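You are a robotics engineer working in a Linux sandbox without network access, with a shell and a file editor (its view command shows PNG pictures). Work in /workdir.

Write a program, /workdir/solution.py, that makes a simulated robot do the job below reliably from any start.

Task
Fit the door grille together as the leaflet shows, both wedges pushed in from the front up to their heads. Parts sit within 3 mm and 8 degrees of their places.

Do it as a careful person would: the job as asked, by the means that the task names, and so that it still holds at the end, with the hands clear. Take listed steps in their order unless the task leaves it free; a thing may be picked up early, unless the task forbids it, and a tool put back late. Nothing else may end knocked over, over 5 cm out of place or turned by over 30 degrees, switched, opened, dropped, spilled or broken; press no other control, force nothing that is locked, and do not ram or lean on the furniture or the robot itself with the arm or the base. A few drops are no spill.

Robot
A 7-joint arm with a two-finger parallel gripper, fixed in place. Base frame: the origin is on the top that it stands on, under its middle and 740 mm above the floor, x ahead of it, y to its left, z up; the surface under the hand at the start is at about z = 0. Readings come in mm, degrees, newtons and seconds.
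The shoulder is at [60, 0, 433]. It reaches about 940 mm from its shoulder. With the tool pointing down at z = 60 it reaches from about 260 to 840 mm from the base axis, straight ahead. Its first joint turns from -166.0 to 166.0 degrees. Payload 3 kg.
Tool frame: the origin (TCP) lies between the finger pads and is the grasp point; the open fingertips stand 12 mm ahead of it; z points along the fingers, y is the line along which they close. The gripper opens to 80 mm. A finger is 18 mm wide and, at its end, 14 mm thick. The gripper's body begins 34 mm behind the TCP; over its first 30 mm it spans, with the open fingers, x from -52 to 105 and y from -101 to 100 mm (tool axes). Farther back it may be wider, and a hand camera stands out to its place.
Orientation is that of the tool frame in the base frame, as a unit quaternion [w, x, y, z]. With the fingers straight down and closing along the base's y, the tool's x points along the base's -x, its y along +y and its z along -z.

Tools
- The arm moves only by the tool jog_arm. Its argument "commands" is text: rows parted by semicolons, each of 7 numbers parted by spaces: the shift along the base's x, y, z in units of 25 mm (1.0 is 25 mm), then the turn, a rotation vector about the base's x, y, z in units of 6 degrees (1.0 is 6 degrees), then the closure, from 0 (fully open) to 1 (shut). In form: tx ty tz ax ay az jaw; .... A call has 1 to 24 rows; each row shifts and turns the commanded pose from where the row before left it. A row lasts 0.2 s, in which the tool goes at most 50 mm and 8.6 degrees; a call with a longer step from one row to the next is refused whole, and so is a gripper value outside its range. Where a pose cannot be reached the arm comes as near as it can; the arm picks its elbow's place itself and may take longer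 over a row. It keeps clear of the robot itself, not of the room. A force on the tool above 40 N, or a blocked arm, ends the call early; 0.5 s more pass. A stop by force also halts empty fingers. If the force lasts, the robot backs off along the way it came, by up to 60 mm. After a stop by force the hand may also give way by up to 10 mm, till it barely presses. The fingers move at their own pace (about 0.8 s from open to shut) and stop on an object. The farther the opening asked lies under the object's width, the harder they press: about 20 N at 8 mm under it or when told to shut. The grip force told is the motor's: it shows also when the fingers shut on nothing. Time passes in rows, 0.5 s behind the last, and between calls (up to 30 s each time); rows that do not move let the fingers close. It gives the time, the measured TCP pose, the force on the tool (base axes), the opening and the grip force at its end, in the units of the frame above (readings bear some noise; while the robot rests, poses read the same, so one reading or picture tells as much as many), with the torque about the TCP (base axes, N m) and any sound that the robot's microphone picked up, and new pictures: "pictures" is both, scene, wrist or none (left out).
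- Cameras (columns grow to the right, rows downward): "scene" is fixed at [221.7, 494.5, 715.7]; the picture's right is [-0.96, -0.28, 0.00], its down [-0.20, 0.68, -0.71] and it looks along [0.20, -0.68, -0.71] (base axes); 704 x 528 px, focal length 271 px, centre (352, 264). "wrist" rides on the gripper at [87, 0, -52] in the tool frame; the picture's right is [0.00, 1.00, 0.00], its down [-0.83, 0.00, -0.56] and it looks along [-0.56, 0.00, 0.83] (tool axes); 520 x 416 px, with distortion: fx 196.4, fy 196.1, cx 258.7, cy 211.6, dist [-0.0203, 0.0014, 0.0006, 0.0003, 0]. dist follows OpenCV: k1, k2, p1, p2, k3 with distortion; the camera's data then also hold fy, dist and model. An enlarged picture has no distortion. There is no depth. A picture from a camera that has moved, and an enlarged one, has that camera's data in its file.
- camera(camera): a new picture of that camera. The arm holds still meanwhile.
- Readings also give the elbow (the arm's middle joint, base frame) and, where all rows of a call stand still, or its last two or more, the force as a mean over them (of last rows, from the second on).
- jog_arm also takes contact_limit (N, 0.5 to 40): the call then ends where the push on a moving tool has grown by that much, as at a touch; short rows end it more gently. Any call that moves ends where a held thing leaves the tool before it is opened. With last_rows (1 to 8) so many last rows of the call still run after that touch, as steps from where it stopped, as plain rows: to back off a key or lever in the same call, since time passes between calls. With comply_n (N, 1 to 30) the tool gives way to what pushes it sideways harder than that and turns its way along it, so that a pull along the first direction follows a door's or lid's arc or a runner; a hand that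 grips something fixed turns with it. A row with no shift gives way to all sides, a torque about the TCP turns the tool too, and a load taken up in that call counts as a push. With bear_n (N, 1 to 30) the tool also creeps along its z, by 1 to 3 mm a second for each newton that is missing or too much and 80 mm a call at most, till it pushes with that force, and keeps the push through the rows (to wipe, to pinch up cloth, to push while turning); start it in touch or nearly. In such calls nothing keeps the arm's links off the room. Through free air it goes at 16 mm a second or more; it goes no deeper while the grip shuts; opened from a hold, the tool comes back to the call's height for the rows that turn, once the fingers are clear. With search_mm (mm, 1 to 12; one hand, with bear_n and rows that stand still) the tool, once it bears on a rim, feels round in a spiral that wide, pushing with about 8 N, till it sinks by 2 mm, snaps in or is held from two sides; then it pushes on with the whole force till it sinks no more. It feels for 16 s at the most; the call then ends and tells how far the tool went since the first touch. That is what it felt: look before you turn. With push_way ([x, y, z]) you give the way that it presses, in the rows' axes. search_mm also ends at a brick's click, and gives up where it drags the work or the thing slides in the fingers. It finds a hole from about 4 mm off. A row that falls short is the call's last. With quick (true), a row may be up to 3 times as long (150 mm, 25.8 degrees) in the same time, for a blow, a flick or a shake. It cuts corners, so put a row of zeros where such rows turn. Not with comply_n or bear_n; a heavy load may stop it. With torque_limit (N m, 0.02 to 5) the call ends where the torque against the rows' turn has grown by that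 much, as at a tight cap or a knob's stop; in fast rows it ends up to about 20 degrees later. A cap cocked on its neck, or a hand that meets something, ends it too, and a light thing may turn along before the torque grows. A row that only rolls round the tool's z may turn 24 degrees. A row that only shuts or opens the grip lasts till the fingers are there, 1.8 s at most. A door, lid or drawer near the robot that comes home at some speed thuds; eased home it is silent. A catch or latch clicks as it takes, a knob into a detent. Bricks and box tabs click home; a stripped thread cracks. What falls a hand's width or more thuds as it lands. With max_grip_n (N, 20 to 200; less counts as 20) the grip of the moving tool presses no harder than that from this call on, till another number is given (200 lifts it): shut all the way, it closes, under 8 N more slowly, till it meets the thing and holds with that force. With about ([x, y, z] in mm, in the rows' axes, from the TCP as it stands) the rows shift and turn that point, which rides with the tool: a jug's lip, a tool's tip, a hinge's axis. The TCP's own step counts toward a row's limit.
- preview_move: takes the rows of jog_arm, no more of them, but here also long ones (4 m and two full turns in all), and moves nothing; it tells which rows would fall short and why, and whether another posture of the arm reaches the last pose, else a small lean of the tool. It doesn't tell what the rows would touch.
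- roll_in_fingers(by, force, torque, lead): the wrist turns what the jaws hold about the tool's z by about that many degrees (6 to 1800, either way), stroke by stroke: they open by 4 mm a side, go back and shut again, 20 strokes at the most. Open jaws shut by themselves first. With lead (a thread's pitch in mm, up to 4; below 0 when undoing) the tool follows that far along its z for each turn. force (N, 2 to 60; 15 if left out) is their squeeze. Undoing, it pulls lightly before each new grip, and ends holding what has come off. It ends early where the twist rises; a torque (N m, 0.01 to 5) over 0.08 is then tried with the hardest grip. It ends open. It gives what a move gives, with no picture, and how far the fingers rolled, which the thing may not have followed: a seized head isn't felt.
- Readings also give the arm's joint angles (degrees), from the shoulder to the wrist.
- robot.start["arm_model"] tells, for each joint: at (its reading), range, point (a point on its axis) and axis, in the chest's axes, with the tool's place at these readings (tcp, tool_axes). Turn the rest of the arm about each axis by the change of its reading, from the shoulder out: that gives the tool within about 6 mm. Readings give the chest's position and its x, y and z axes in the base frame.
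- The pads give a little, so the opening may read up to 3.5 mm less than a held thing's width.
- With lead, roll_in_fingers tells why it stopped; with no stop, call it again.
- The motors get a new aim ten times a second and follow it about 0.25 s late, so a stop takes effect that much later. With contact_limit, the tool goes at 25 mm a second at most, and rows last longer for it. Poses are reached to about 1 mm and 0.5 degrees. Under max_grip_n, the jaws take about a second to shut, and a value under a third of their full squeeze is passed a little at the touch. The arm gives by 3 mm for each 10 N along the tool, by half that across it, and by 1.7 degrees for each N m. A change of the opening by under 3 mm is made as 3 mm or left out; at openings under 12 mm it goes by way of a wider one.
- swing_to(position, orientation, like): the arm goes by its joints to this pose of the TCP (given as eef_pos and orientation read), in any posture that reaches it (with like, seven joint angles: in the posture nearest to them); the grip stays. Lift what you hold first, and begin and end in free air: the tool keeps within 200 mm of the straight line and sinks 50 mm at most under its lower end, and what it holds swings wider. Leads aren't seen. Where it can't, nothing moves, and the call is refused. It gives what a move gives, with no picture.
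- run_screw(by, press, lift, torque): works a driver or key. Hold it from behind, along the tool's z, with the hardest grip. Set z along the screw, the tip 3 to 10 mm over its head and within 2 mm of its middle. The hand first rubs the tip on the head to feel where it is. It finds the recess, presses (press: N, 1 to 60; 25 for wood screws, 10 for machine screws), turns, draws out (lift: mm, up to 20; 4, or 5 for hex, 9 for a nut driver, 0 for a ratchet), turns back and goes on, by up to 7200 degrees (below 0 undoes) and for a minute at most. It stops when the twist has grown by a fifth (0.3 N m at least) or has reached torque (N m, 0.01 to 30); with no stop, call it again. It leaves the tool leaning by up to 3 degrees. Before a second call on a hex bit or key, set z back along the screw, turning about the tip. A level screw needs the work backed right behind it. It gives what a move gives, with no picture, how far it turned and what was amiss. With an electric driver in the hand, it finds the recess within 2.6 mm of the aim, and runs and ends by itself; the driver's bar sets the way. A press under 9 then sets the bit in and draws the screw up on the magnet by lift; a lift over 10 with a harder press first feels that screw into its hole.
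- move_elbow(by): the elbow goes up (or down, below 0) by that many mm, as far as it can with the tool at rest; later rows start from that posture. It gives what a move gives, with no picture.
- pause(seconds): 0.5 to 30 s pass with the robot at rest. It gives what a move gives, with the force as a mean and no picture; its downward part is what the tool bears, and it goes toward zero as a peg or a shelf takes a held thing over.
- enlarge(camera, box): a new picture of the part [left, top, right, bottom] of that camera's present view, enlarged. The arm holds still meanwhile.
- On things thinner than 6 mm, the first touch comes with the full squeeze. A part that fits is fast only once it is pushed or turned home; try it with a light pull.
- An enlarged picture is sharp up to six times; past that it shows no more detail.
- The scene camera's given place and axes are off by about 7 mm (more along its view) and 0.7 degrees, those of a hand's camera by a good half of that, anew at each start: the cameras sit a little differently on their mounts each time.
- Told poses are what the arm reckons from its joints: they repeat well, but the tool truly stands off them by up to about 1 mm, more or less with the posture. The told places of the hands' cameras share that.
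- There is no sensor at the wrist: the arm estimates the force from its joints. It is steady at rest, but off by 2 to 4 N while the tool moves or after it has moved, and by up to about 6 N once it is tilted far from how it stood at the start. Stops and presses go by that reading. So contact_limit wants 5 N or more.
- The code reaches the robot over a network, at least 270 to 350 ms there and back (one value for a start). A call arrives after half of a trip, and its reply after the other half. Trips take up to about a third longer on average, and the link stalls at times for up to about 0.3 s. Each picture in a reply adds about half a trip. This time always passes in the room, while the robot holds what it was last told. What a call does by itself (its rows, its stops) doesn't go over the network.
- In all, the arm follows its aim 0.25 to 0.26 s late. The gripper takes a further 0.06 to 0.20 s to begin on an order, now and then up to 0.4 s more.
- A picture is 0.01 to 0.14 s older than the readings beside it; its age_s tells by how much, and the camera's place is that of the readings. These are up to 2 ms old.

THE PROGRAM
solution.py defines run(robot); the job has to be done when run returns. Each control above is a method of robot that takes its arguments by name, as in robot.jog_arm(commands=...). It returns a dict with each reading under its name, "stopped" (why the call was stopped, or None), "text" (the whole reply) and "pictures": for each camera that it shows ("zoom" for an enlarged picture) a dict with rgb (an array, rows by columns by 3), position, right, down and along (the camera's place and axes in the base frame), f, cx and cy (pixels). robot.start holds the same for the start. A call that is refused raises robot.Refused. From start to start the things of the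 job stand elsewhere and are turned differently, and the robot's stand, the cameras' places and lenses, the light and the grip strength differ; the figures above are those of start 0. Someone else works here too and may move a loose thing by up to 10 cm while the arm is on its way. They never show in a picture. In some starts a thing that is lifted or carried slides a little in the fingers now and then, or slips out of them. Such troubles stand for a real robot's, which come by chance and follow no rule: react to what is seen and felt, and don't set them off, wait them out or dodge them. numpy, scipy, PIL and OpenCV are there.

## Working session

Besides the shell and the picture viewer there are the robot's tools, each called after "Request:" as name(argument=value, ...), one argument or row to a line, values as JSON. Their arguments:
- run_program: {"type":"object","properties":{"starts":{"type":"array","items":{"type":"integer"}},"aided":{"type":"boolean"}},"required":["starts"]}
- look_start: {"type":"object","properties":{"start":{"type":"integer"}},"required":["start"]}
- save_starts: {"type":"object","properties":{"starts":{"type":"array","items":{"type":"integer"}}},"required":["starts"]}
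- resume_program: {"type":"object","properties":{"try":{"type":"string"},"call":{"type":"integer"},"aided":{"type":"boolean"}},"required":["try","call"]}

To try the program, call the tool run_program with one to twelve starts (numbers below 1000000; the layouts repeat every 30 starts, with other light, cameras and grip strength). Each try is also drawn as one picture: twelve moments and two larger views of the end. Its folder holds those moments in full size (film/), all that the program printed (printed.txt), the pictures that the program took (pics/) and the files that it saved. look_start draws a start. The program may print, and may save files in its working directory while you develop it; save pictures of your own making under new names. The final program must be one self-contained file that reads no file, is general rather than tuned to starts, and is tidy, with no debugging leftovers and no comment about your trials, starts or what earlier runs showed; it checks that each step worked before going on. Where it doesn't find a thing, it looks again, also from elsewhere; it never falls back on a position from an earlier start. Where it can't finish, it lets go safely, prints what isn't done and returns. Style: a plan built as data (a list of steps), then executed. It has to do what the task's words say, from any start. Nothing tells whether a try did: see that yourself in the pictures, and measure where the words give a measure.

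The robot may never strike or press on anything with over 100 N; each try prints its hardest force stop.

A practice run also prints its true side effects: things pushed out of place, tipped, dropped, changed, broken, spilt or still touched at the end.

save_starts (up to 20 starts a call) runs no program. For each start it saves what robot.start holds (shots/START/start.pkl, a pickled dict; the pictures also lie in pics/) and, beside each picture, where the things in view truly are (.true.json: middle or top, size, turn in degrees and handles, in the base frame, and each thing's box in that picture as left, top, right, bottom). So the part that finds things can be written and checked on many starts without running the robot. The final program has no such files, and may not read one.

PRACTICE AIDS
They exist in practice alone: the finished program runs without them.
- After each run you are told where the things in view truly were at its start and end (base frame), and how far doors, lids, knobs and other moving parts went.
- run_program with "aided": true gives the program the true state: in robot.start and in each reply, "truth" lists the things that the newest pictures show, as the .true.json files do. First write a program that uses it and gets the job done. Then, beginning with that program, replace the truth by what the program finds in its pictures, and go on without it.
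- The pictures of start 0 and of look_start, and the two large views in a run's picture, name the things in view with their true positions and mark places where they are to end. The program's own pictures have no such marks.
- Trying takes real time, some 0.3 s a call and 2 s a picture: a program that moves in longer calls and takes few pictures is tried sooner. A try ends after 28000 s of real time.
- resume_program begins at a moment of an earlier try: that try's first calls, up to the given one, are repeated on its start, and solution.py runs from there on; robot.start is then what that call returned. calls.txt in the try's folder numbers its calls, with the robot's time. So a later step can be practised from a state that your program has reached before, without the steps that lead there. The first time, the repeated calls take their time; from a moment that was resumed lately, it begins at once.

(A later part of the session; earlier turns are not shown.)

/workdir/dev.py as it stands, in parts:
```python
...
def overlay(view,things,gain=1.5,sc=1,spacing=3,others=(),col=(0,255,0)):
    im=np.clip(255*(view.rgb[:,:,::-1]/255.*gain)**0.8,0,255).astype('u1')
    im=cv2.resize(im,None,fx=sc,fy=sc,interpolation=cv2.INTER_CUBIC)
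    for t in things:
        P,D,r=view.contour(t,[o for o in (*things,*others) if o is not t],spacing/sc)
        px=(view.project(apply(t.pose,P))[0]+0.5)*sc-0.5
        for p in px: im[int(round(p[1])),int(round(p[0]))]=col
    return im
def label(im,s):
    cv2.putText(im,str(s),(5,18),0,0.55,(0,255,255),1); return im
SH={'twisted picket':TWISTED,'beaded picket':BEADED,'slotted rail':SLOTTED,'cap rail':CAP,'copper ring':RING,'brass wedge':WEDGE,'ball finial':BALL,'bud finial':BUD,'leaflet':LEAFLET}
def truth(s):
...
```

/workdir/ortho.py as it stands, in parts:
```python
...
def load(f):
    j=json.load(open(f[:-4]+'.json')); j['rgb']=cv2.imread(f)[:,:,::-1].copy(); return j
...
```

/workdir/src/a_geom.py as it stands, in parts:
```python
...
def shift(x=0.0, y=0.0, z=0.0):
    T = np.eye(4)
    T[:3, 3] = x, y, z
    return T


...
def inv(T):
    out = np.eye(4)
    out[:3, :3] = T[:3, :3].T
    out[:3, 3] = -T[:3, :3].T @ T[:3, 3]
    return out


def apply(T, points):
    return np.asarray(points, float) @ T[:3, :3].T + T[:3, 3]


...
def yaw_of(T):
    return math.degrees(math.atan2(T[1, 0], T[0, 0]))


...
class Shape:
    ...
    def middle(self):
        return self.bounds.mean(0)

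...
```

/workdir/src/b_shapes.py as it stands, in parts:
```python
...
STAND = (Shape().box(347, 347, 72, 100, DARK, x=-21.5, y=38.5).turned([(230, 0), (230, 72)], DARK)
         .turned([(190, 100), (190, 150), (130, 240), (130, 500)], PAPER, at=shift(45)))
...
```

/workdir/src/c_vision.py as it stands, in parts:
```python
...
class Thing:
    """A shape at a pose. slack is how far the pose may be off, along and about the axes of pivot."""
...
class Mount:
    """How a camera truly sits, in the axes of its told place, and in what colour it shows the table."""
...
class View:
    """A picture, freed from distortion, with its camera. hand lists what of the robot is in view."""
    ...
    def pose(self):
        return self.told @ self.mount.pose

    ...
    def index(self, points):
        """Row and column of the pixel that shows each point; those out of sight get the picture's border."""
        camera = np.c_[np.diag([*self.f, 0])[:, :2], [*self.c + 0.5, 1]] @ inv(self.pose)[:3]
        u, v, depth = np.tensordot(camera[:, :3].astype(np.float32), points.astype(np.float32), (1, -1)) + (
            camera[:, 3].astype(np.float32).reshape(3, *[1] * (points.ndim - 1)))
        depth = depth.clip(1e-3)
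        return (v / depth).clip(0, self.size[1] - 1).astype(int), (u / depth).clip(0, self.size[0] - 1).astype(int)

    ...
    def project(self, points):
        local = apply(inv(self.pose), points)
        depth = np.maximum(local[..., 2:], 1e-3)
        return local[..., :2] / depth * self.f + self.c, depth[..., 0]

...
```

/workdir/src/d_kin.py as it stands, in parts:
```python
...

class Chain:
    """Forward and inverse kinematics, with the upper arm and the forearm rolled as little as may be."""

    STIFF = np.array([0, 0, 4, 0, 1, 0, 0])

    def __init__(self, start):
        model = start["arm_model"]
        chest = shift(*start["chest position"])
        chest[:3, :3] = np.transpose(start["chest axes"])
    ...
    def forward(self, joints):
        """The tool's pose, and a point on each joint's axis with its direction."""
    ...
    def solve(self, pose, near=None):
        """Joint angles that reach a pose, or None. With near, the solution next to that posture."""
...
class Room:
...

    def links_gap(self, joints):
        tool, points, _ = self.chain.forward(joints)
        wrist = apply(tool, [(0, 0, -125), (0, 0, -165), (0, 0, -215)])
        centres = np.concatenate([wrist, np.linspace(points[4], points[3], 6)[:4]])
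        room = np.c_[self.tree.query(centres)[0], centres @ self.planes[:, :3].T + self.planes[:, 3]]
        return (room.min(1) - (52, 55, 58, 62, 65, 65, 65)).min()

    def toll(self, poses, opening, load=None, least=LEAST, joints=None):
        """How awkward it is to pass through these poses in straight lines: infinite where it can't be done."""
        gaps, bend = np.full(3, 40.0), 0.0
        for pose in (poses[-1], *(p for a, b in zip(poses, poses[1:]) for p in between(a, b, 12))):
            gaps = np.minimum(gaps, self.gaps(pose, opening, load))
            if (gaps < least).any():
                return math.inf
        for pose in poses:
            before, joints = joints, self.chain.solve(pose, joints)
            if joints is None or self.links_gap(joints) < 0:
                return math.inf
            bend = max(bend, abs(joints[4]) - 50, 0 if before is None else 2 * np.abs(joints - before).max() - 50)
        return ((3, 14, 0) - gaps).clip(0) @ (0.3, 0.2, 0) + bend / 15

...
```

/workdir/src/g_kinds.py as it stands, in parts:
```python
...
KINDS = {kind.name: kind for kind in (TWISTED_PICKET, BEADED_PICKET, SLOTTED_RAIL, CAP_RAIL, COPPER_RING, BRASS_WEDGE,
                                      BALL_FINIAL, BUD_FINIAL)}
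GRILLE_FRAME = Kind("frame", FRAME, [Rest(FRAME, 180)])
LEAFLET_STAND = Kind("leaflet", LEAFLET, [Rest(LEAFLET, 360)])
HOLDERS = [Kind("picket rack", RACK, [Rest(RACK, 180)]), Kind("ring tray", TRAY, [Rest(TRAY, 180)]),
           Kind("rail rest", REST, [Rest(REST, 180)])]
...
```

```bash
cd /workdir; cat src/i_choose.py src/j_job.py; cat exp5.py mk.sh lg.sh p1.py d20.py
```

```text
# ---------------------------------------------------------------------------
# Choosing a part, a grip and a place to set something down
# ---------------------------------------------------------------------------

APPROACH = 60                               # the hand comes and goes along its fingers by so many millimetres


def backed(pose):
    return pose @ shift(z=-APPROACH)


@dataclass(eq=False)
class Move:
    """A part, the grip to take it with, and the pose to bring it to."""
    cost: float
    part: Thing
    grip: Grip
    goal: np.ndarray


class Chooser:
    """Rates ways of taking and leaving a part among some things. Barred tool poses are left out."""

    def __init__(self, bench, things, part, barred=()):
        self.arm, self.things = bench.arm, [thing for thing in things if thing is not part]
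        self.room = bench.room(self.things)
        self.part, self.kind, self.barred, self.known = part, KINDS[part.name], barred, {}

    def toll(self, way, opening, watched):
        """The toll on a way of the hand. It grips at the second pose and looks from the third at a pose watched."""
        key = (np.round(way, 2) + 0.0).tobytes(), opening
            barred = any((apart(way[1], other) < (8, 12)).all() for other in self.barred)
            self.known[key] = math.inf if barred else self.room.toll(way, opening)
            if self.known[key] < math.inf:
                self.arm.lens.told = way[2] @ self.arm.camera
                skin = self.kind.shape.skin[::1 + len(self.kind.shape.skin) // 60, 0]
                self.known[key] += 8 * self.arm.lens.hidden(apply(watched, skin), self.things).mean()

    def at_rest(self, pose, grip):
        """The toll on taking the part from a pose on the bench, or on leaving it there."""
        tool = pose @ grip.pose
        return self.toll([shift(z=self.kind.rise) @ tool, tool, backed(tool)], grip.opening, pose)

    def at_seat(self, seat, grip):
        poses = [seat @ shift(*offset) for offset in (Z * self.kind.drop, *self.kind.entries[::-1])]
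        way = [pose @ grip.pose for pose in poses]
        return self.toll([backed(way[0]), *way], grip.opening, poses[1])

    def can_take(self):
        return any(self.at_rest(self.part.pose, grip) < math.inf for grip in self.kind.grips)

    def cheapest(self, pose, grips, goals, leave):
        """The best move from a pose to one of some (cost, goal) pairs; None if there is none."""
        best = Move(math.inf, self.part, None, None)
        goals = sorted(goals, key=lambda pair: pair[0])
        for grip in sorted(grips, key=lambda grip: grip.cost):
            so_far = grip.cost + (self.at_rest(pose, grip) if grip.cost < best.cost else 0)
            for cost, goal in goals:
                if so_far + cost < best.cost and (total := so_far + cost + leave(goal, grip)) < best.cost:
                    best = Move(total, self.part, grip, goal)
        return best if best.grip else None

    def to_seat(self, pose, seat):
        goals = [seat @ turn(Z, yaw) for yaw in self.kind.turns]
        return self.cheapest(pose, [grip for grip in self.kind.grips if not grip.makeshift],
                             [(apart(pose, goal)[1] / 120, goal) for goal in goals], self.at_seat)


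# ---------------------------------------------------------------------------
# The job
# ---------------------------------------------------------------------------

TRIES = 8
NUDGES = (0, 0, 1.5, -1.5, 3, -3)           # aims tried in turn, in the direction that the camera judges worst
SEATED = (3.5, 5.0)                         # millimetres and degrees within which a part counts as in its seat
AS_TAKEN = (0.2, 0.1, 0.02, 0.1, 0.15, 0.1)     # slack of a part in the fingers: along the pads, across them and up
SLIDING = (0.7, 0.1, 0.7, 0.1, 1, 0.1)
HOPS_IN_HAND = [shift(*3 * sign * axis) for axis in (X, Z) for sign in (1, -1)]


def details(thing):
    """Groups of points that are worth a picture each: the whole of a short part, the ends of a long one."""
    size = np.ptp(thing.shape.bounds, axis=0)
    cube = np.array(list(product((-1, 1), repeat=3)))
    if size.max() < 100:
        return [apply(thing.pose, thing.shape.middle + cube * (size / 2 + 14))]
    end = (size == size.max()) * (size / 2 - 12)
    return [apply(thing.pose, thing.shape.middle + sign * end + cube * 30) for sign in (1, -1)]


class Job:
    def __init__(self, robot):
        self.arm = Arm(robot)
        self.bench = Bench(self.arm)
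        self.fitted = {}                    # the part that each step has put in its seat
        self.barred = []                    # tool poses that the robot would not go to
        self.move = None                    # the move under way

    def to_do(self):
        return [step for step in PLAN if step not in self.fitted]

    def seat(self, step, things):
        """A step's seat among some things."""
        return next(thing for thing in things if thing.name == step.onto.name).pose @ shift(*step.seat)

    def foresee(self, step):
        """The things that stay where they are, as they will stand when it is a step's turn."""
        things = self.bench.without(*self.bench.loose)
        for earlier in self.to_do()[:self.to_do().index(step)]:
            things.append(Thing(earlier.kind.name, earlier.kind.shape, self.seat(earlier, things)))
        return things

    # -- choosing --

    def chooser(self, part, things=None):
        return Chooser(self.bench, self.bench.things if things is None else things, part, self.barred)

    def aside(self, part, step):
        """A move that sets a part down where a step will be able to take it."""
        things = self.foresee(step)
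        later, seat = self.chooser(part, [*things, *self.bench.loose]), self.seat(step, things)
        now, goals = self.chooser(part), []
        for spots in self.bench.spots(part, step.kind.laid):
            goals += islice(((cost + move.cost, pose) for cost, pose in spots if (move := later.to_seat(pose, seat))), 2)
        return now.cheapest(part.pose, step.kind.grips, goals, now.at_rest)

    def choose(self, step):
        """The next move for a step, and whether it leads to the seat."""
        last_steps = {later.kind.name: later for later in self.to_do()}
        for part in self.bench.loose:
            later = last_steps[part.name]
            if later.kind is not step.kind and later.kind.laid and not self.chooser(part, self.foresee(later)).can_take():
                if move := self.aside(part, later):
                    return move, False
        parts, seat = [part for part in self.bench.loose if part.name == step.kind.name], self.seat(step, self.bench.things)
        for moves, direct in (((self.chooser(part).to_seat(part.pose, seat) for part in parts), True),
                              ((self.aside(part, step) for part in parts if step.kind.laid), False)):
            if move := min(filter(None, moves), key=lambda move: move.cost, default=None):
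                return move, direct
        raise Setback("there is no way to take it" if parts else "it is not to be found")

    # -- taking and leaving --

    def take(self, move):
        arm, bench, part, grip = self.arm, self.bench, move.part, move.grip
        bench.travel(backed(part.pose @ grip.pose))
        arm.jaws(grip.opening)
        if not bench.confirm(part, [arm.view(points) for points in details(part)]):
            raise Setback("it is no longer where it was")
        tool = part.pose @ grip.pose
        lifted = shift(z=KINDS[part.name].rise) @ tool
        if not arm.reaches(backed(tool), tool, lifted):
            self.barred.append(tool)
            raise Setback("the arm does not reach it that way")
        if not arm.line(backed(tool @ arm.lag), tool @ arm.lag, pace=5, contact_limit=10):
            arm.line(backed(tool))
            raise Setback("the fingers met something")
        arm.jaws(0)
        if not (4 if grip.makeshift else grip.width - 4) < arm.width < grip.width + 2.5:
            arm.jaws(grip.opening)
            arm.line(backed(tool))
            raise Setback("the fingers did not close on it")
        bench.forget(part)
        level = shift(*tool[:3, 3]) @ turn(Z, yaw_of(tool @ turn(Z, 90)) - 90)
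        bench.held = Thing(part.name, part.shape, inv(grip.pose), AS_TAKEN, inv(part.pose) @ level)
        self.move = move
        if not arm.line(lifted, pace=5, contact_limit=20):
            raise Setback("it did not come up")

    def let_go(self):
        """Opens the fingers and draws them back; returns the part as it was held last."""
        arm, bench = self.arm, self.bench
        part = replace(bench.held, pose=arm.pose @ bench.held.pose)
        arm.jaws(self.move.grip.opening)
        bench.held = None
        arm.line(backed(arm.aim), pace=10)
        return part

    def sight(self, base=None):
        """Measures how the part sits in the fingers and, in the same pictures, the thing that takes it."""
        arm, bench = self.arm, self.bench
        views = [arm.view(points) for points in details(replace(bench.held, pose=arm.pose @ bench.held.pose))]
        part = replace(bench.held, pose=arm.pose @ bench.held.pose)
        others = [thing for thing in bench.things if base is None or thing.name != base.name]
        bases = [base] if base else []
        if verdict(part, views, [*others, *bases]) is None:
            fit(bases, views, [*others, part], reaches=(2, 1.5, 1, 0.7, 0.5, 0.5))
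            return part
        slid = replace(part, slack=SLIDING)
        score = settle(slid, views, [*others, *bases], 3, HOPS_IN_HAND)
        self.free = twist(inv(part.pose @ part.pivot) @ slid.pose @ part.pivot)
        if score < LIKELY:
            raise Setback("it does not sit in the fingers as it should")
        if np.linalg.norm(slid.middle - part.middle) > 4:
            part.pose = slid.pose
        fit([part, *bases], views, others, reaches=(3, 2, 1.5, 1, 0.7, 0.5, 0.5))
        bench.held.pose = inv(arm.pose) @ part.pose
        return part

    def set_down(self, move):
        arm, bench = self.arm, self.bench
        bench.travel(shift(z=KINDS[move.part.name].rise) @ move.goal @ move.grip.pose)
        if not move.grip.makeshift:
            self.sight()
        tool = move.goal @ inv(bench.held.pose) if not move.grip.makeshift else move.goal @ move.grip.pose
        arm.line(shift(z=-1.5) @ tool, pace=2, contact_limit=8)
        self.let_go()
        part = KINDS[move.part.name].laid.thing(move.part.name, move.goal @ inv(KINDS[move.part.name].laid.pose))
        bench.things.append(part)
        bench.loose.append(part)
        if not bench.confirm(part, [arm.view(points) for points in details(part)]):
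            raise Setback("it did not stay where it was set down")

    def insert(self, step, move):
        arm, bench, kind = self.arm, self.bench, step.kind
        base = replace(bench.named(step.onto.name)[0], slack=(1.5, 1.5, 0.03, 0.02, 0.02, 0.3), pivot=np.eye(4))
        in_base, lag = inv(base.pose) @ move.goal, np.eye(4)

        def tool_at(offset):
            return base.pose @ in_base @ shift(*offset) @ inv(bench.held.pose) @ lag

        def check_at(offset):
            nonlocal lag
            if not arm.line(tool_at(offset), pace=5, contact_limit=10):
                raise Setback("it met something on its way in")
            self.sight(base)
            lag = arm.lag

        bench.travel(tool_at(kind.entries[0]))
        for offset in kind.entries[:-1]:
            check_at(offset)
            arm.line(tool_at(offset))
        end = Z * kind.drop if kind.drop else -1.5 * unit(kind.entries[-1])
        for nudge in NUDGES:
            check_at(kind.entries[-1])
            aside = nudge * bench.held.pivot[:3, 0]
            arm.line(tool_at(kind.entries[-1] + aside), tool_at(end + aside), pace=2, contact_limit=kind.push)
            if (apart(self.sight(base).pose, base.pose @ in_base @ shift(z=kind.drop)) < SEATED).all():
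                break
        else:
            raise Setback("it did not go into its seat")
        self.let_go()
        part = Thing(kind.name, kind.shape, move.goal)
        bench.things.append(part)
        self.fitted[step] = part

    # -- the steps --

    def complete(self, step):
        self.bench.restock([step.kind for step in self.to_do()], self.arm.pose[:3, 3])
        while step not in self.fitted:
            move, direct = self.choose(step)
            self.take(move)
            if direct:
                self.insert(step, move)
            else:
                self.set_down(move)

    def run(self):
        self.bench.explore([step.kind for step in PLAN])
        for step in self.to_do():
            self.complete(step)


def run(robot):
    Job(robot).run()


# ---- dev wrapper ----
import pickle,time,os,traceback
np.set_printoptions(precision=1,suppress=True,linewidth=200)
LOG=[]; SHOTS=[]
class Counting:
    def __init__(s,r,n=0): s.r=r; s.start=r.start; s.Refused=r.Refused; s.n=n; s.t=0; s.last=None
    def __getattr__(s,k):
        def call(**kw):
            s.n+=1
            try: rep=getattr(s.r,k)(**kw)
            except s.Refused as e: note('REFUSED',k,str(e)[:150]); raise
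            s.t=rep.get('time_s',s.t); s.last=rep
            if rep.get('stopped'): note('  stop:',str(rep['stopped'])[11:60],np.array(rep['ft_force']))
            if k=='preview_move' and 'fall short' in rep['text']: note('  preview:',rep['text'][:160])
            return rep
        return call
def note(*a): LOG.append(f'{R.n} {R.t:.0f}s '+' '.join('['+' '.join(('%.1f'%v).replace('-0.0','0').replace('0.0','0') if abs(v)<10 else '%.0f'%v for v in x)+']' if isinstance(x,np.ndarray) else str(x) for x in a)); open('log.txt','a').write(LOG[-1]+'\n')
def draw(view,things,tag):
    im=np.clip(255*(view.rgb[:,:,::-1]/255.*1.2)**0.8,0,255).astype('u1').copy()
    for t,col in zip(things,((0,255,0),(255,0,255),(0,255,255))):
        P,D,r=view.contour(t,[o for o in things if o is not t],4)
        for p in view.project(apply(t.pose,P))[0]: im[int(round(p[1])),int(round(p[0]))]=col
    cv2.putText(im,tag,(5,18),0,0.55,(0,255,255),1); cv2.imwrite(f'o{R.n:03d}_{len(SHOTS):03d}.jpg',im); SHOTS.append(1)
SHAPES={k.name:k.shape for k in (*KINDS.values(),GRILLE_FRAME,LEAFLET_STAND,*HOLDERS)}; SHAPES['stand']=STAND
def save(J,name):
    b,a=J.bench,J.arm
    pickle.dump(dict(start=J.start0,n=R.n,things=[(t.name,t.pose,t.slack,t.pivot) for t in b.things],loose=[b.things.index(t) for t in b.loose],
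        fitted={PLAN.index(s):b.things.index(t) for s,t in J.fitted.items()},base=b.base,planes=b.planes,bare=b.bare,mount=a.mount.pose,colour=a.mount.table_colour,
        cam=a.camera_readings,aim=a.aim,pose=a.pose,joints=a.joints,opening=a.opening,width=a.width,barred=J.barred),open(name,'wb'))
def restore(J,W):
    b,a=J.bench,J.arm; b.things=[Thing(n,SHAPES[n],p,s,v) for n,p,s,v in W['things']]; b.loose=[b.things[i] for i in W['loose']]
    J.fitted={PLAN[k]:b.things[i] for k,i in W['fitted'].items()}; b.base,b.planes,b.bare=W['base'],W['planes'],W['bare']; b.cells[:,2]=b.base[2,3]
    a.mount.pose,a.mount.table_colour,a.camera_readings,a.aim,a.pose,a.joints,a.opening,a.width,J.barred=(W[k] for k in 'mount colour cam aim pose joints opening width barred'.split())
def instrument(J):
    b,a=J.bench,J.arm; V=[]
    def wrap(o,name,f):
        g=getattr(o,name); setattr(o,name,lambda *x,**k:f(g,*x,**k))
    def view(g,*x):
        V.append(g(*x)); VIEWS.append((R.n,a.pose,a.width,a.joints)); return V[-1]
    def confirm(g,part,views):
        p=part.pose; r=g(part,views); note(' confirm',part.name,r,'%.2f'%(verdict(part,views,b.without(part)) or 0),twist(inv(p)@part.pose))
        for v in views: draw(v,[part],'confirm')
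        return r
    def take(g,m):
        note('TAKE',m.part.name,m.part.middle.round(),'cost %.1f tilt %.0f'%(m.cost,angle((m.part.pose@m.grip.pose)[:3,2],-Z)),'makeshift'*m.grip.makeshift); g(m); note(' width',a.width)
    def sight(g,base=None):
        n=len(V); h=b.held
        try: return g(base)
        finally:
            part=replace(h,pose=a.pose@h.pose); G=b.named(base.name)[0].pose if base else None
            note(' sight %.2f'%(verdict(part,V[n:],b.things) or 0),'free',J.free[[0,2,4]],'hand',twist(inv(h.pivot)@J.move.grip.pose@h.pose@h.pivot),*(('base',twist(inv(G)@base.pose)[[0,1,2,5]],'off',twist(inv(base.pose@inv(G)@J.move.goal)@part.pose)) if base else ()),'F',a.force)
            for v in V[n:]: draw(v,[part]+([base] if base else []),'sight')
    def complete(g,step):
        save(J,f'state{PLAN.index(step):02d}.pkl'); note('STEP',step.what); return g(step)
    def find(g,wanted,*x,**k):
        r=g(wanted,*x,**k)
        if wanted and J.bench.planes[1:] and len(J.fitted): note(' find',[w.name[:6] for w in wanted],[(t.name[:6],t.middle.round()) for t in r])
        return r
    wrap(a,'view',view); wrap(b,'confirm',confirm); wrap(J,'take',take); wrap(J,'sight',sight); wrap(J,'complete',complete); wrap(b,'find',find)
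def run(robot):
    global R,VIEWS; VIEWS=[]
    W=pickle.loads(RESUME) if RESUME else None
    R=Counting(robot,W['n'] if W else 0)
    if W: R.start=W['start']
    J=Job(R); J.start0={k:v for k,v in R.start.items() if k!='truth'}
    if W: restore(J,W); J.bench.explore=lambda *a:None
    instrument(J)
    try: J.run()
    except Exception as e: note('EXC',repr(e)); print(LOG[-1]); open('log.txt','a').write(traceback.format_exc())
    save(J,'state_end.pkl'); pickle.dump(VIEWS,open('views.pkl','wb'))
    print(len(J.fitted),'fitted; t',R.t,'cpu',round(time.process_time()))
#!/bin/bash
# mk.sh [state.pkl] : dev build, optionally resuming from a saved state
cd /workdir
python - "$@" <<'PY'
import sys,pickle
if len(sys.argv)>1:
    d=open(sys.argv[1],'rb').read(); W=pickle.loads(d); print('resume at call',W['n'])
    import zlib,base64; s=f"import zlib,base64\nRESUME=zlib.decompress(base64.b64decode({base64.b64encode(zlib.compress(d))!r}))\n"
else: s='RESUME=None\n'
open('resume_.py','w').write(s)
PY
./build.sh exp5.py resume_.py
#!/bin/bash
grep -v "^  File\|^    \|^Trace\|^<run" /workdir/runs/$1/log.txt | awk -v a=${2:-0} -v b=${3:-9999} '$1>=a && $1<=b' | cut -c1-190
# offline planning with the true layouts
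from dev import *
class FakeRobot: pass
def job_of(s):
    r=FakeRobot(); r.start=pickle.load(open(f'shots/{s%30}/start.pkl','rb')); J=Job(r); G=truth(s); b=J.bench
    b.things+=G; b.base=G[0].pose; b.loose=[g for g in G if g.name in KINDS]; back=b.base[:3,1]; L=[g for g in G if g.name=='leaflet'][0]
    if (L.middle-G[0].middle)@back<0: print('FLIP')
    b.planes=[(0,0,1,0),np.r_[-back,(L.corners@back).max()+20]]
    loc=apply(inv(b.base),b.cells); b.bare=(abs(loc[:,0])<420)&(loc[:,1]>-270)&(loc[:,1]<250)&(cKDTree(b.room().cloud*(1,1,0)).query(b.cells)[0]>8)
    return J
def gname(m):
    g=m.grip; return f'c{m.cost:.1f}/t{angle(g.pose[:3,2],-Z):.0f}'+('M' if g.makeshift else '')
def simulate(J,routes=True):
    b=J.bench; arm=J.arm; o=[]
    def go(pose):
        if routes:
            r=b.route(pose)
            if r is None: o.append('NOROUTE')
        arm.aim=pose; arm.joints=arm.chain.solve(pose)
    for step in PLAN:
        for _ in range(4):
            try: m,direct=J.choose(step)
            except Setback as e: o.append(f'FAIL {step.what}: {e}'); return o
            k=KINDS[m.part.name]; tool=m.part.pose@m.grip.pose
            go(backed(tool)); arm.opening=arm.width=m.grip.width; arm.aim=shift(z=k.rise)@tool; arm.joints=arm.chain.solve(arm.aim)
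            b.forget(m.part); b.held=Thing(k.name,k.shape,inv(m.grip.pose))
            go(m.goal@shift(*(k.entries[0] if direct else Z*k.rise))@m.grip.pose); b.held=None; arm.opening=m.grip.opening
            arm.aim=backed(m.goal@shift(z=k.drop*direct)@m.grip.pose); arm.joints=arm.chain.solve(arm.aim)
            t=Thing(k.name,k.shape,m.goal); b.things.append(t)
            if m.cost>2.5 or not direct: o.append(('' if direct else 'STAGE ')+k.name[:5]+' '+gname(m))
            if direct: J.fitted[step]=t; break
            b.loose.append(t)
        else: o.append('LOOP'); return o
    return o
if __name__=='__main__':
    for s in map(int,sys.argv[1:]):
        t0=time.time(); o=simulate(job_of(s)); print(s,'%.0fs'%(time.time()-t0),'; '.join(o),flush=True)
from p1 import *
for s in range(20):
    n=[t.name for t in truth(s)]
    if len(n)!=19: print(s,len(n),[k for k in SH if n.count(k)<{'twisted picket':2,'copper ring':4,'brass wedge':2,'ball finial':2}.get(k,1)],end='; ')
print()
def why(c,pose,g,seat=False):
    tool=pose@g.pose; way=[shift(z=c.kind.rise)@tool,tool,backed(tool)]
    if seat: way=[pose@shift(*o)@g.pose for o in (*c.kind.entries,Z*c.kind.drop)]
    gaps=np.min([c.room.gaps(p,g.opening) for p in way],0); q=[c.room.chain.solve(p) for p in way]
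    return f'{gaps[:2]} '+('noIK' if any(x is None for x in q) else 'link %.0f q5 %.0f'%(min(c.room.links_gap(x) for x in q),max(abs(x[4]) for x in q)))+' toll %.1f'%(c.at_seat if seat else c.at_rest)(pose,g)
if __name__=='__main__':
  for s in (0,2,3):
    J=job_of(s); b=J.bench; p=b.named('slotted rail')[0]; c=J.chooser(p); print(s,twist(inv(b.base)@p.pose))
    for g in c.kind.grips:
        w=why(c,p.pose,g)
        if not g.makeshift or 'inf' not in w: print('  ',g.makeshift,g.cost,w)
    if s==0:
        c=J.chooser(p,J.foresee(PLAN[3]))
        for g in c.kind.grips[:8]: print('  seat',g.cost,why(c,J.seat(PLAN[3],b.things),g,True))
```

```bash
cd /workdir; ls runs/022_start10 | head -20; ls runs/022_start10/film; tail -8 runs/022_start10/calls.txt | cut -c1-600; cat runs/022_start10/printed.txt | tail; cat dev.py | head -60
```

```text
calls.txt
film
film.png
log.txt
o201_000.jpg
o209_001.jpg
o212_002.jpg
o214_003.jpg
o221_004.jpg
o221_005.jpg
o231_006.jpg
o231_007.jpg
o235_008.jpg
o235_009.jpg
o238_010.jpg
o238_011.jpg
o244_012.jpg
o252_013.jpg
o255_014.jpg
o257_015.jpg
00_286s.png
01_302s.png
02_340s.png
03_360s.png
04_379s.png
05_423s.png
06_449s.png
07_500s.png
08_528s.png
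09_557s.png
10_620s.png
11_645s.png
320 630.1 s jog_arm
321 633.1 s jog_arm
322 636.8 s swing_to
323 638.9 s jog_arm
324 639.3 s enlarge
325 639.9 s preview_move
326 643.3 s jog_arm
327 644.6 s jog_arm
327 645s EXC Setback('the fingers met something')
13 fitted; t 644.6 cpu 17
import json,glob,sys,pickle,time,os
for _f in sorted(glob.glob('/workdir/src/*.py')): exec(compile(open(_f).read(),_f,'exec'))
from ortho import load,tile,ortho
np.set_printoptions(precision=2,suppress=True,linewidth=180)
def overlay(view,things,gain=1.5,sc=1,spacing=3,others=(),col=(0,255,0)):
    im=np.clip(255*(view.rgb[:,:,::-1]/255.*gain)**0.8,0,255).astype('u1')
    im=cv2.resize(im,None,fx=sc,fy=sc,interpolation=cv2.INTER_CUBIC)
    for t in things:
        P,D,r=view.contour(t,[o for o in (*things,*others) if o is not t],spacing/sc)
        px=(view.project(apply(t.pose,P))[0]+0.5)*sc-0.5
        for p in px: im[int(round(p[1])),int(round(p[0]))]=col
    return im
def label(im,s):
    cv2.putText(im,str(s),(5,18),0,0.55,(0,255,255),1); return im
SH={'twisted picket':TWISTED,'beaded picket':BEADED,'slotted rail':SLOTTED,'cap rail':CAP,'copper ring':RING,'brass wedge':WEDGE,'ball finial':BALL,'bud finial':BUD,'leaflet':LEAFLET}
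def truth(s):
    T=json.load(open(f'/workdir/shots/{s%30}/pics/000_scene.true.json'))['things']
    out=[]
    for t in T:
        if t['name'] in SH:
            sh=SH[t['name']]; p=shift(*t['centre'][:2],t['centre'][2]-sh.bounds[1,2]/2)@turn(Z,t['yaw'])
            if t['name']=='slotted rail' and t['tilt']>20: p=shift(*t['centre'])@turn(Z,t['yaw'])@turn(X,-t['tilt'])@shift(z=-4)
            out.append(Thing(t['name'],sh,p))
    b=[t for t in out if t.name=='beaded picket'][0]; F=shift(z=-8)@b.pose@shift(235,-35)
    if not any(t.name=='leaflet' for t in out): out.append(Thing('leaflet',LEAFLET,F@shift(-100,287)))
    return [Thing('frame',FRAME,F),Thing('rack',RACK,F@shift(-290,35)),Thing('tray',TRAY,F@shift(-280,-95)),Thing('rest',REST,F@shift(0,-131))]+out
DATA={int(d.split('start')[1]):d for d in glob.glob('/workdir/runs/01[12]_start*')}
def views_of(s,mount):
    d=DATA[s]; log,F=pickle.load(open(d+'/log.pkl','rb')); out=[]
    for f in sorted(glob.glob(d+'/pics/*.png')):
        if '000_' in f: continue
        v=View(load(f),mount); v.name=os.path.basename(f)[:-4]
        k=min(range(len(log)),key=lambda i:np.abs(log[i][1]-v.told).sum()+1e-6*i)
        v.tool=log[k][0]; v.width=log[k][3]; v.hand=[Thing('hand',hand_shape(v.width),v.tool)]; out.append(v)
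    return out
```

View /workdir/runs/022_start10/film.png

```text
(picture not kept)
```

```bash
cd /workdir; export OMP_NUM_THREADS=1 OPENBLAS_NUM_THREADS=1; cat > d22.py <<'E'
from dev import *
W=pickle.load(open('runs/022_start10/state_end.pkl','rb')); ch=Chain(W['start'])
print(ch.points,ch.axes,ch.at, ch.tool)
V=pickle.load(open('runs/022_start10/views.pkl','rb')); n,pose,w,q=V[-1]; print(n,pose,q)
SHAPES={k.name:k.shape for k in (*KINDS.values(),GRILLE_FRAME,LEAFLET_STAND,*HOLDERS)}; SHAPES['stand']=STAND
T=[Thing(n,SHAPES[n],p) for n,p,s,v in W['things']]
tree=cKDTree(np.concatenate([t.cloud for t in T]))
for d in (0,30,45,50,55,60):
    qq=ch.solve(pose@shift(z=d),q); tool,P,A=ch.forward(qq)
    print(d,qq,P[4:],A[5])
    for s in (-80,-40,0,40,80,100):
        dd,i=tree.query(P[5]+A[5]*s); print('   ',s,round(dd,1),tree.data[i])
E
python d22.py
```

```text
[[  60.    -0.1  432.9]
 [  60.    -0.1  432.9]
 [ -55.8   31.4  725.2]
 [  17.1    8.9  756.6]
 [ 348.5  -89.5  570.2]
 [ 348.5  -89.5  570.2]
 [ 432.8 -114.3  463.1]] [[ 0.    0.    1.  ]
 [ 0.26  0.96  0.  ]
 [-0.37  0.1   0.93]
 [ 0.29  0.96  0.01]
 [ 0.73 -0.21 -0.65]
 [ 0.28  0.96 -0.  ]
 [-0.   -0.   -1.  ]] [-15.24 -22.33  -1.81 152.78  -0.97  49.59 -16.5 ] [[  -1.    -0.    -0.   432.7]
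 [  -0.     1.    -0.  -114.3]
 [   0.    -0.    -1.   363.1]
 [   0.     0.     0.     1. ]]
324 [[  0.    -1.    -0.   426.04]
 [ -1.    -0.     0.   -31.99]
 [ -0.     0.    -1.    73.67]
 [  0.     0.     0.     1.  ]] [ -5.3  29.   -0.5 155.   -3.3  -3.9 -92.6]
0 [ -4.97  28.89  -0.04 155.19  -0.17  -3.98 -94.97] [[338.84 -24.51 280.86]
 [338.84 -24.51 280.86]
 [426.28 -31.99 173.67]] [ 0.08  1.   -0.  ]
    -80 165.7 [366.67  19.11 175.7 ]
    -40 137.9 [366.67  19.11 175.7 ]
    0 114.2 [370.04  43.99 194.99]
    40 94.3 [365.02  46.96 194.99]
    80 88.4 [365.02  46.96 194.99]
    100 92.1 [365.02  46.96 194.99]
30 [ -4.96  35.44  -0.04 152.4   -0.14  -7.74 -94.99] [[338.79 -24.49 250.87]
 [338.79 -24.49 250.87]
 [426.23 -31.99 143.68]] [ 0.08  1.   -0.  ]
    -80 148.5 [366.67  19.11 175.7 ]
    -40 116.6 [366.67  19.11 175.7 ]
    0 91.3 [366.67  19.11 175.7 ]
    40 68.1 [365.02  46.96 194.99]
    80 59.7 [365.02  46.96 194.99]
    100 64.0 [361.37  69.08 188.69]
45 [ -4.96  38.64  -0.04 150.86  -0.14  -9.39 -94.99] [[338.77 -24.5  235.89]
 [338.77 -24.5  235.89]
 [426.21 -32.   128.7 ]] [ 0.08  1.   -0.  ]
    -80 141.5 [366.67  19.11 175.7 ]
    -40 107.6 [366.67  19.11 175.7 ]
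    0 79.4 [366.67  19.11 175.7 ]
    40 56.5 [365.02  46.96 194.99]
    80 46.0 [365.02  46.96 194.99]
    100 49.6 [361.37  69.08 188.69]
50 [ -4.96  39.69  -0.04 150.33  -0.14  -9.91 -94.99] [[338.76 -24.5  230.91]
 [338.76 -24.5  230.91]
 [426.2  -32.01 123.72]] [ 0.08  1.   -0.  ]
    -80 139.5 [366.67  19.11 175.7 ]
    -40 104.9 [366.67  19.11 175.7 ]
    0 75.7 [366.67  19.11 175.7 ]
    40 53.0 [365.02  46.96 194.99]
    80 41.7 [365.02  46.96 194.99]
    100 44.9 [361.37  69.08 188.69]
55 [ -4.96  40.75  -0.02 149.78  -0.02 -10.42 -95.09] [[338.76 -24.34 225.86]
 [338.76 -24.34 225.86]
 [426.19 -31.99 118.67]] [ 0.09  1.   -0.  ]
    -80 137.5 [366.67  19.11 175.7 ]
    -40 102.2 [366.67  19.11 175.7 ]
    0 72.0 [366.67  19.11 175.7 ]
    40 49.6 [365.02  46.96 194.99]
    80 37.4 [365.02  46.96 194.99]
    100 40.2 [361.37  69.08 188.69]
60 [ -4.96  41.79  -0.02 149.22  -0.02 -10.9  -95.09] [[338.75 -24.34 220.86]
 [338.75 -24.34 220.86]
 [426.18 -31.99 113.67]] [ 0.09  1.   -0.  ]
    -80 135.7 [366.67  19.11 175.7 ]
    -40 99.8 [366.67  19.11 175.7 ]
    0 68.6 [366.67  19.11 175.7 ]
    40 46.1 [360.6   41.48 187.5 ]
    80 33.4 [365.02  46.96 194.99]
    100 35.6 [361.37  69.08 188.69]
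```

View /workdir/runs/022_start10/film/11_645s.png

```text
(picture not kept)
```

```bash
cd /workdir; export OMP_NUM_THREADS=1 OPENBLAS_NUM_THREADS=1
python - <<'E'
import re
p='src/d_kin.py'; s=open(p).read()
old=s[s.index("    def links_gap(self, joints):"):s.index("    def toll(self, poses")]
new='''    def links_gap(self, joints):
        tool, points, axes = self.chain.forward(joints)
        centres = np.concatenate([apply(tool, WRIST[:, :1] * Z), points[4] + FOREARM[:, :2] @ axes[4:6]])
        room = np.c_[self.tree.query(centres)[0], centres @ self.planes[:, :3].T + self.planes[:, 3]]
        return (room.min(1) - np.r_[WRIST[:, 1], FOREARM[:, 2]]).min()

'''
s=s.replace(old,new)
s=s.replace('''class Chain:''','''WRIST = np.array([(-125, 52), (-165, 55), (-215, 56)])      # balls round the arm: place on the tool's z, radius
FOREARM = np.array([(0, 0, 58), (0, 45, 62), (0, 85, 62), (-60, 85, 52), (-120, 75, 52), (-70, 10, 52),
                    (-170, 35, 62), (-230, 0, 66), (-300, 0, 66)])  # places along joints 5 and 6, radius


class Chain:''').replace("-x\n\n\nWRIST","-x\nWRIST")
open(p,'w').write(s)
E
cat > d23.py <<'E'
from dev import *
for s in range(20):
    G=truth(s); F=G[0].pose; o=f'{s:2d} F({F[0,3]:.0f},{F[1,3]:.0f},{yaw_of(F):.0f}) stand{apply(inv(F),[152,38,0])[:2].round()} '
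    for t in G:
        if t.name in ('slotted rail','brass wedge','ball finial','bud finial','leaflet'):
            L=inv(F)@t.pose; m=apply(inv(F),t.middle); o+=f'{t.name[:2] if t.name[1]!="a" else "O"}({m[0]:.0f},{m[1]:.0f}'+(f',{yaw_of(L):.0f}' if t.name[1] in 'lre' else '')+') '
    print(o)
E
python d23.py
```

```text
 0 F(470,45,-180) stand[318.   7.] O(-6,86) bu(231,-230) O(200,-22) sl(21,-108,-1) br(169,-210,-1) br(280,-108,12) le(-100,266,-1) 
 1 F(470,45,-180) stand[318.   7.] O(235,113) bu(-54,135) O(104,113) sl(23,-101,-5) br(189,-164,-29) br(194,-15,-16) le(25,284,-2) 
 2 F(470,-155,-180) stand[ 318. -193.] O(-65,103) bu(184,-79) O(103,129) sl(-13,-67,-2) br(53,-224,138) br(262,-79,-16) le(-69,247,1) 
 3 F(45,-470,90) stand[ 508. -107.] O(201,-51) bu(78,55) O(174,67) sl(23,-83,-2) br(250,-177,9) br(199,-191,-31) le(-55,266,7) 
 4 F(470,-155,-180) stand[ 318. -193.] O(65,-53) bu(271,107) O(109,-218) sl(20,-107,1) br(192,-93,24) br(277,-208,-18) le(-100,266,0) 
 5 F(223,-442,135) stand[ 389. -290.] O(-1,104) bu(227,14) O(251,-208) sl(-18,-96,4) br(221,-134,-26) br(294,-222,9) le(-100,266,0) 
 6 F(470,45,-180) stand[318.   7.] O(4,73) bu(137,-238) O(205,-25) sl(-14,-71,0) br(253,-60,-7) br(247,-182,-24) le(-100,266,0) 
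 7 F(470,45,-180) stand[318.   7.] O(1,55) bu(196,26) O(294,38) sl(56,-72,1) br(161,-158,-32) br(271,-151,6) le(-117,210,-5) 
 8 F(442,223,-135) stand[336. -75.] O(40,-234) bu(-42,-48) O(167,-230) sl(-1,-100,-0) br(228,-63,-5) br(171,-71,16) le(-100,266,-0) 
 9 F(294,-371,135) stand[ 389. -189.] O(62,-245) bu(227,-203) O(239,106) sl(-19,-65,-1) br(129,-216,-147) br(204,-82,-23) le(109,254,-5) 
10 F(470,45,-180) stand[318.   7.] O(84,137) bu(43,78) O(215,47) sl(-18,-107,0) br(165,-113,-21) br(172,-204,33) le(-74,270,-3) 
11 F(223,-442,135) stand[ 389. -290.] O(179,-147) bu(220,65) O(174,108) sl(15,-90,10) br(227,-147,-13) br(321,-36,17) le(32,262,6) 
12 F(420,-5,180) stand[268. -43.] O(144,77) bu(30,48) O(167,-116) sl(1,-84,1) br(211,-183,-3) br(168,-178,39) le(120,240,13) 
13 F(470,45,-180) stand[318.   7.] O(210,165) bu(175,-195) O(200,43) sl(-27,-94,13) br(176,-107,-13) br(267,-189,5) le(-100,266,0) 
14 F(371,294,-135) stand[336.  26.] O(52,53) bu(138,86) O(249,22) sl(21,-88,4) br(189,-167,-36) br(249,-40,37) le(-100,266,-0) 
15 F(470,45,-180) stand[318.   7.] O(238,131) bu(-19,119) O(91,106) sl(71,-81,4) br(233,-207,-37) br(252,-114,-18) le(-100,266,0) 
16 F(223,-442,135) stand[ 389. -290.] O(97,-228) bu(100,69) O(229,-214) sl(55,-71,6) br(285,-25,-28) br(213,-107,-30) le(-100,266,0) 
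17 F(223,-442,135) stand[ 389. -290.] O(218,-43) bu(131,-217) O(51,113) sl(25,-90,-5) br(273,-44,30) br(172,-184,-3) le(-100,266,0) 
18 F(223,-442,135) stand[ 389. -290.] O(66,81) bu(250,51) O(241,-86) sl(0,-99,0) br(155,-182,-32) br(334,-68,-31) le(51,238,14) 
19 F(223,-442,135) stand[ 389. -290.] O(-87,92) bu(107,-53) O(360,18) sl(0,-99,0) br(159,-154,-4) br(290,-222,-23) le(67,272,-1) 
```

```bash
cd /workdir; export OMP_NUM_THREADS=1 OPENBLAS_NUM_THREADS=1; cat > d24.py <<'E'
from dev import *
ims=[]
for s in range(20):
    st=pickle.load(open(f'shots/{s}/start.pkl','rb')); ch=Chain(st); G=truth(s)
    print(s,ch.points[0].round(),[(t.middle[:2].round(),round(yaw_of(t.pose)+90)) for t in G if t.name=='brass wedge'],[t.middle[:2].round() for t in G if 'finial' in t.name and np.linalg.norm(t.middle)<300])
    if s in (4,5,11,14,17,18):
        v=View(st['pictures']['scene'],Mount((1,)*6)); im=overlay(v,[Thing('s',STAND,np.eye(4))]+[t for t in G if t.name=='brass wedge'],sc=2,spacing=8)
        c=(v.project(np.array([[190,-40,30.]]))[0][0]*2).astype(int); x0=np.clip(c[0]-220,0,im.shape[1]-440); y0=np.clip(c[1]-190,0,im.shape[0]-380)
        ims.append(label(im[y0:y0+380,x0:x0+440].copy(),s))
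cv2.imwrite('pics/t.png',np.vstack([np.hstack(ims[:3]),np.hstack(ims[3:])]))
E
python d24.py
```

```text
0 [ 60.  -0. 433.] [(array([301., 255.]), 269), (array([190., 153.]), -78)] [array([270.,  67.])]
1 [ 60.  -0. 433.] [(array([281., 209.]), 241), (array([276.,  60.]), 254)] [array([235., -68.])]
2 [ 60.   0. 433.] [(array([417.,  69.]), 48), (array([208., -76.]), 254)] [array([286., -76.])]
3 [ 60.   0. 433.] [(array([ 222., -220.]), 189), (array([ 236., -271.]), 149)] [array([  96., -269.]), array([ -22., -296.])]
4 [ 60.  -0. 433.] [(array([278., -62.]), -66), (array([193.,  53.]), 252)] []
5 [ 60.  -0. 433.] [(array([ 161., -191.]), 199), (array([172., -77.]), 234)] [array([  52., -292.]), array([ 192., -117.])]
6 [ 60.  -0. 433.] [(array([217., 105.]), 263), (array([223., 227.]), 246)] [array([265.,  70.])]
7 [ 60.   0. 433.] [(array([309., 203.]), 238), (array([199., 196.]), -84)] [array([274.,  19.]), array([176.,   7.])]
8 [ 60.   0. 433.] [(array([236., 106.]), -50), (array([271., 152.]), -29)] []
9 [ 60.   0. 433.] [(array([ 355., -127.]), 78), (array([ 207., -169.]), 202)] [array([277., -67.]), array([  50., -277.])]
10 [ 60.  -0. 433.] [(array([305., 158.]), 249), (array([298., 249.]), -57)] [array([255.,  -2.])]
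11 [ 60.   0. 433.] [(array([ 166., -177.]), 212), (array([  21., -189.]), 242)] [array([ 200., -212.])]
12 [ 60.   0. 433.] [(array([209., 178.]), 267), (array([252., 173.]), -51)] [array([276., -82.]), array([253., 111.])]
13 [ 60.   0. 433.] [(array([294., 152.]), 257), (array([203., 234.]), -85)] [array([ 260., -120.]), array([270.,   2.])]
14 [ 60.  -0. 433.] [(array([119., 278.]), -81), (array([167., 146.]), -8)] [array([210., 102.])]
15 [ 60.   0. 433.] [(array([237., 252.]), 233), (array([218., 159.]), 252)] [array([232., -86.])]
16 [ 60.   0. 433.] [(array([  39., -223.]), 197), (array([ 148., -216.]), 195)] [array([ 212., -129.])]
17 [ 60.  -0. 433.] [(array([  61., -218.]), 255), (array([ 231., -190.]), 222)] [array([  99., -257.])]
18 [ 60.   0. 433.] [(array([ 242., -204.]), 193), (array([  34., -158.]), 194)] [array([ 113., -211.])]
19 [ 60.   0. 433.] [(array([ 219., -221.]), 221), (array([175., -80.]), 202)] [array([ -45., -200.])]
```

View /workdir/pics/t.png

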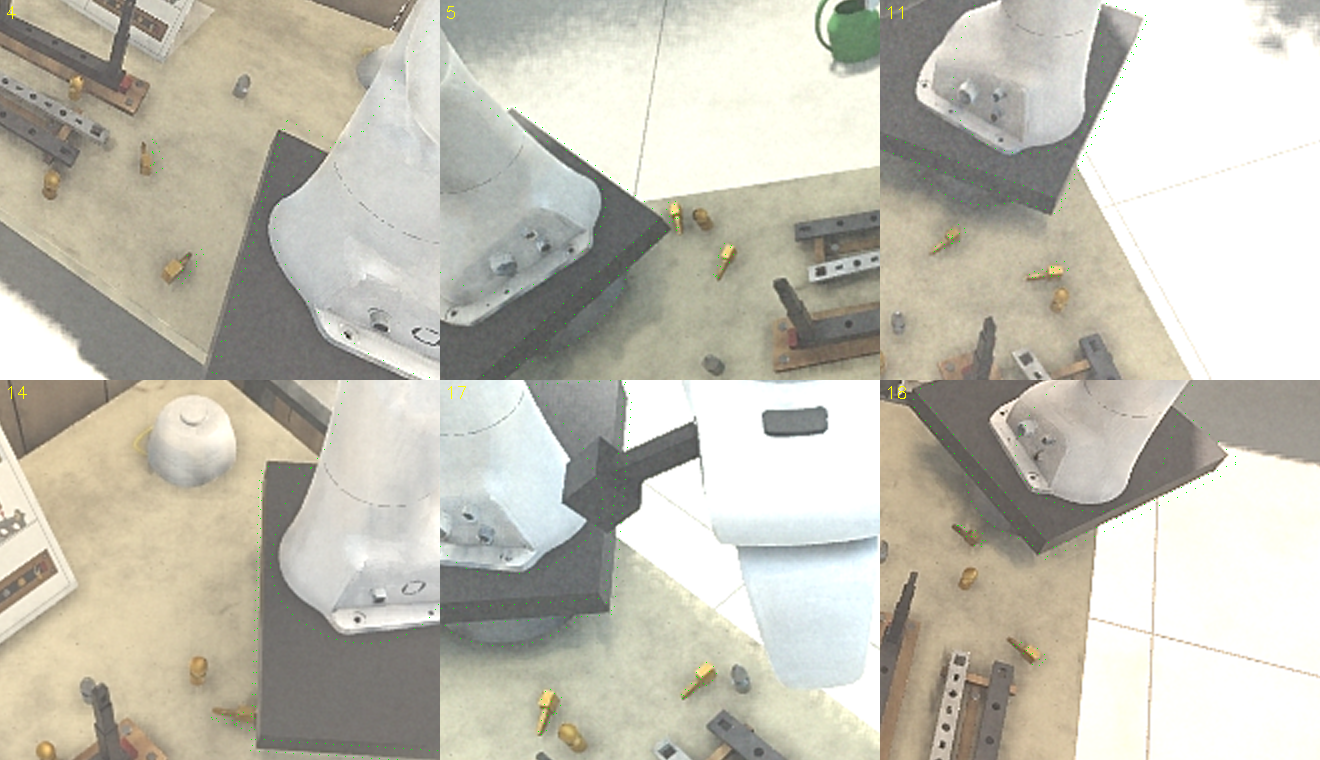

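```bash
cd /workdir; export OMP_NUM_THREADS=1 OPENBLAS_NUM_THREADS=1; cat > d25.py <<'E'
from dev import *
for s in range(20):
    F=truth(s)[0].pose; o=[]
    for c in ('scene','wrist'):
        for t in json.load(open(f'/workdir/shots/{s}/pics/000_{c}.true.json'))['things']:
            if t['name'] not in SH and t['name'] not in [x[0] for x in o]: o.append((t['name'],apply(inv(F),t['centre']).round(),t.get('size')))
    print(s,o)
E
python d25.py
cat > d26.py <<'E'
from dev import *
ims=[]
for s in range(20):
    st=pickle.load(open(f'shots/{s}/start.pkl','rb')); F=truth(s)[0].pose
    v=View(st['pictures']['scene'],Mount((1,)*6))
    g=np.mgrid[480:-400:-4,-560:560:3.5]; P=apply(F,np.stack([g[1],g[0],0*g[0]],-1)); px=v.project(P)[0].astype('f4')
    ims.append(label(cv2.remap(np.ascontiguousarray(v.rgb[:,:,::-1]),px,None,cv2.INTER_LINEAR),s))
cv2.imwrite('pics/t.png',np.vstack([np.hstack(ims[i:i+4]) for i in range(0,20,4)]))
E
python d26.py
```

```text
0 []
1 []
2 [('dust mask', array([475., 285.,  32.]), [122.0, 116.0, 63.0])]
3 []
4 []
5 []
6 []
7 []
8 []
9 []
10 []
11 []
12 []
13 []
14 []
15 []
16 []
17 []
18 []
19 []
```

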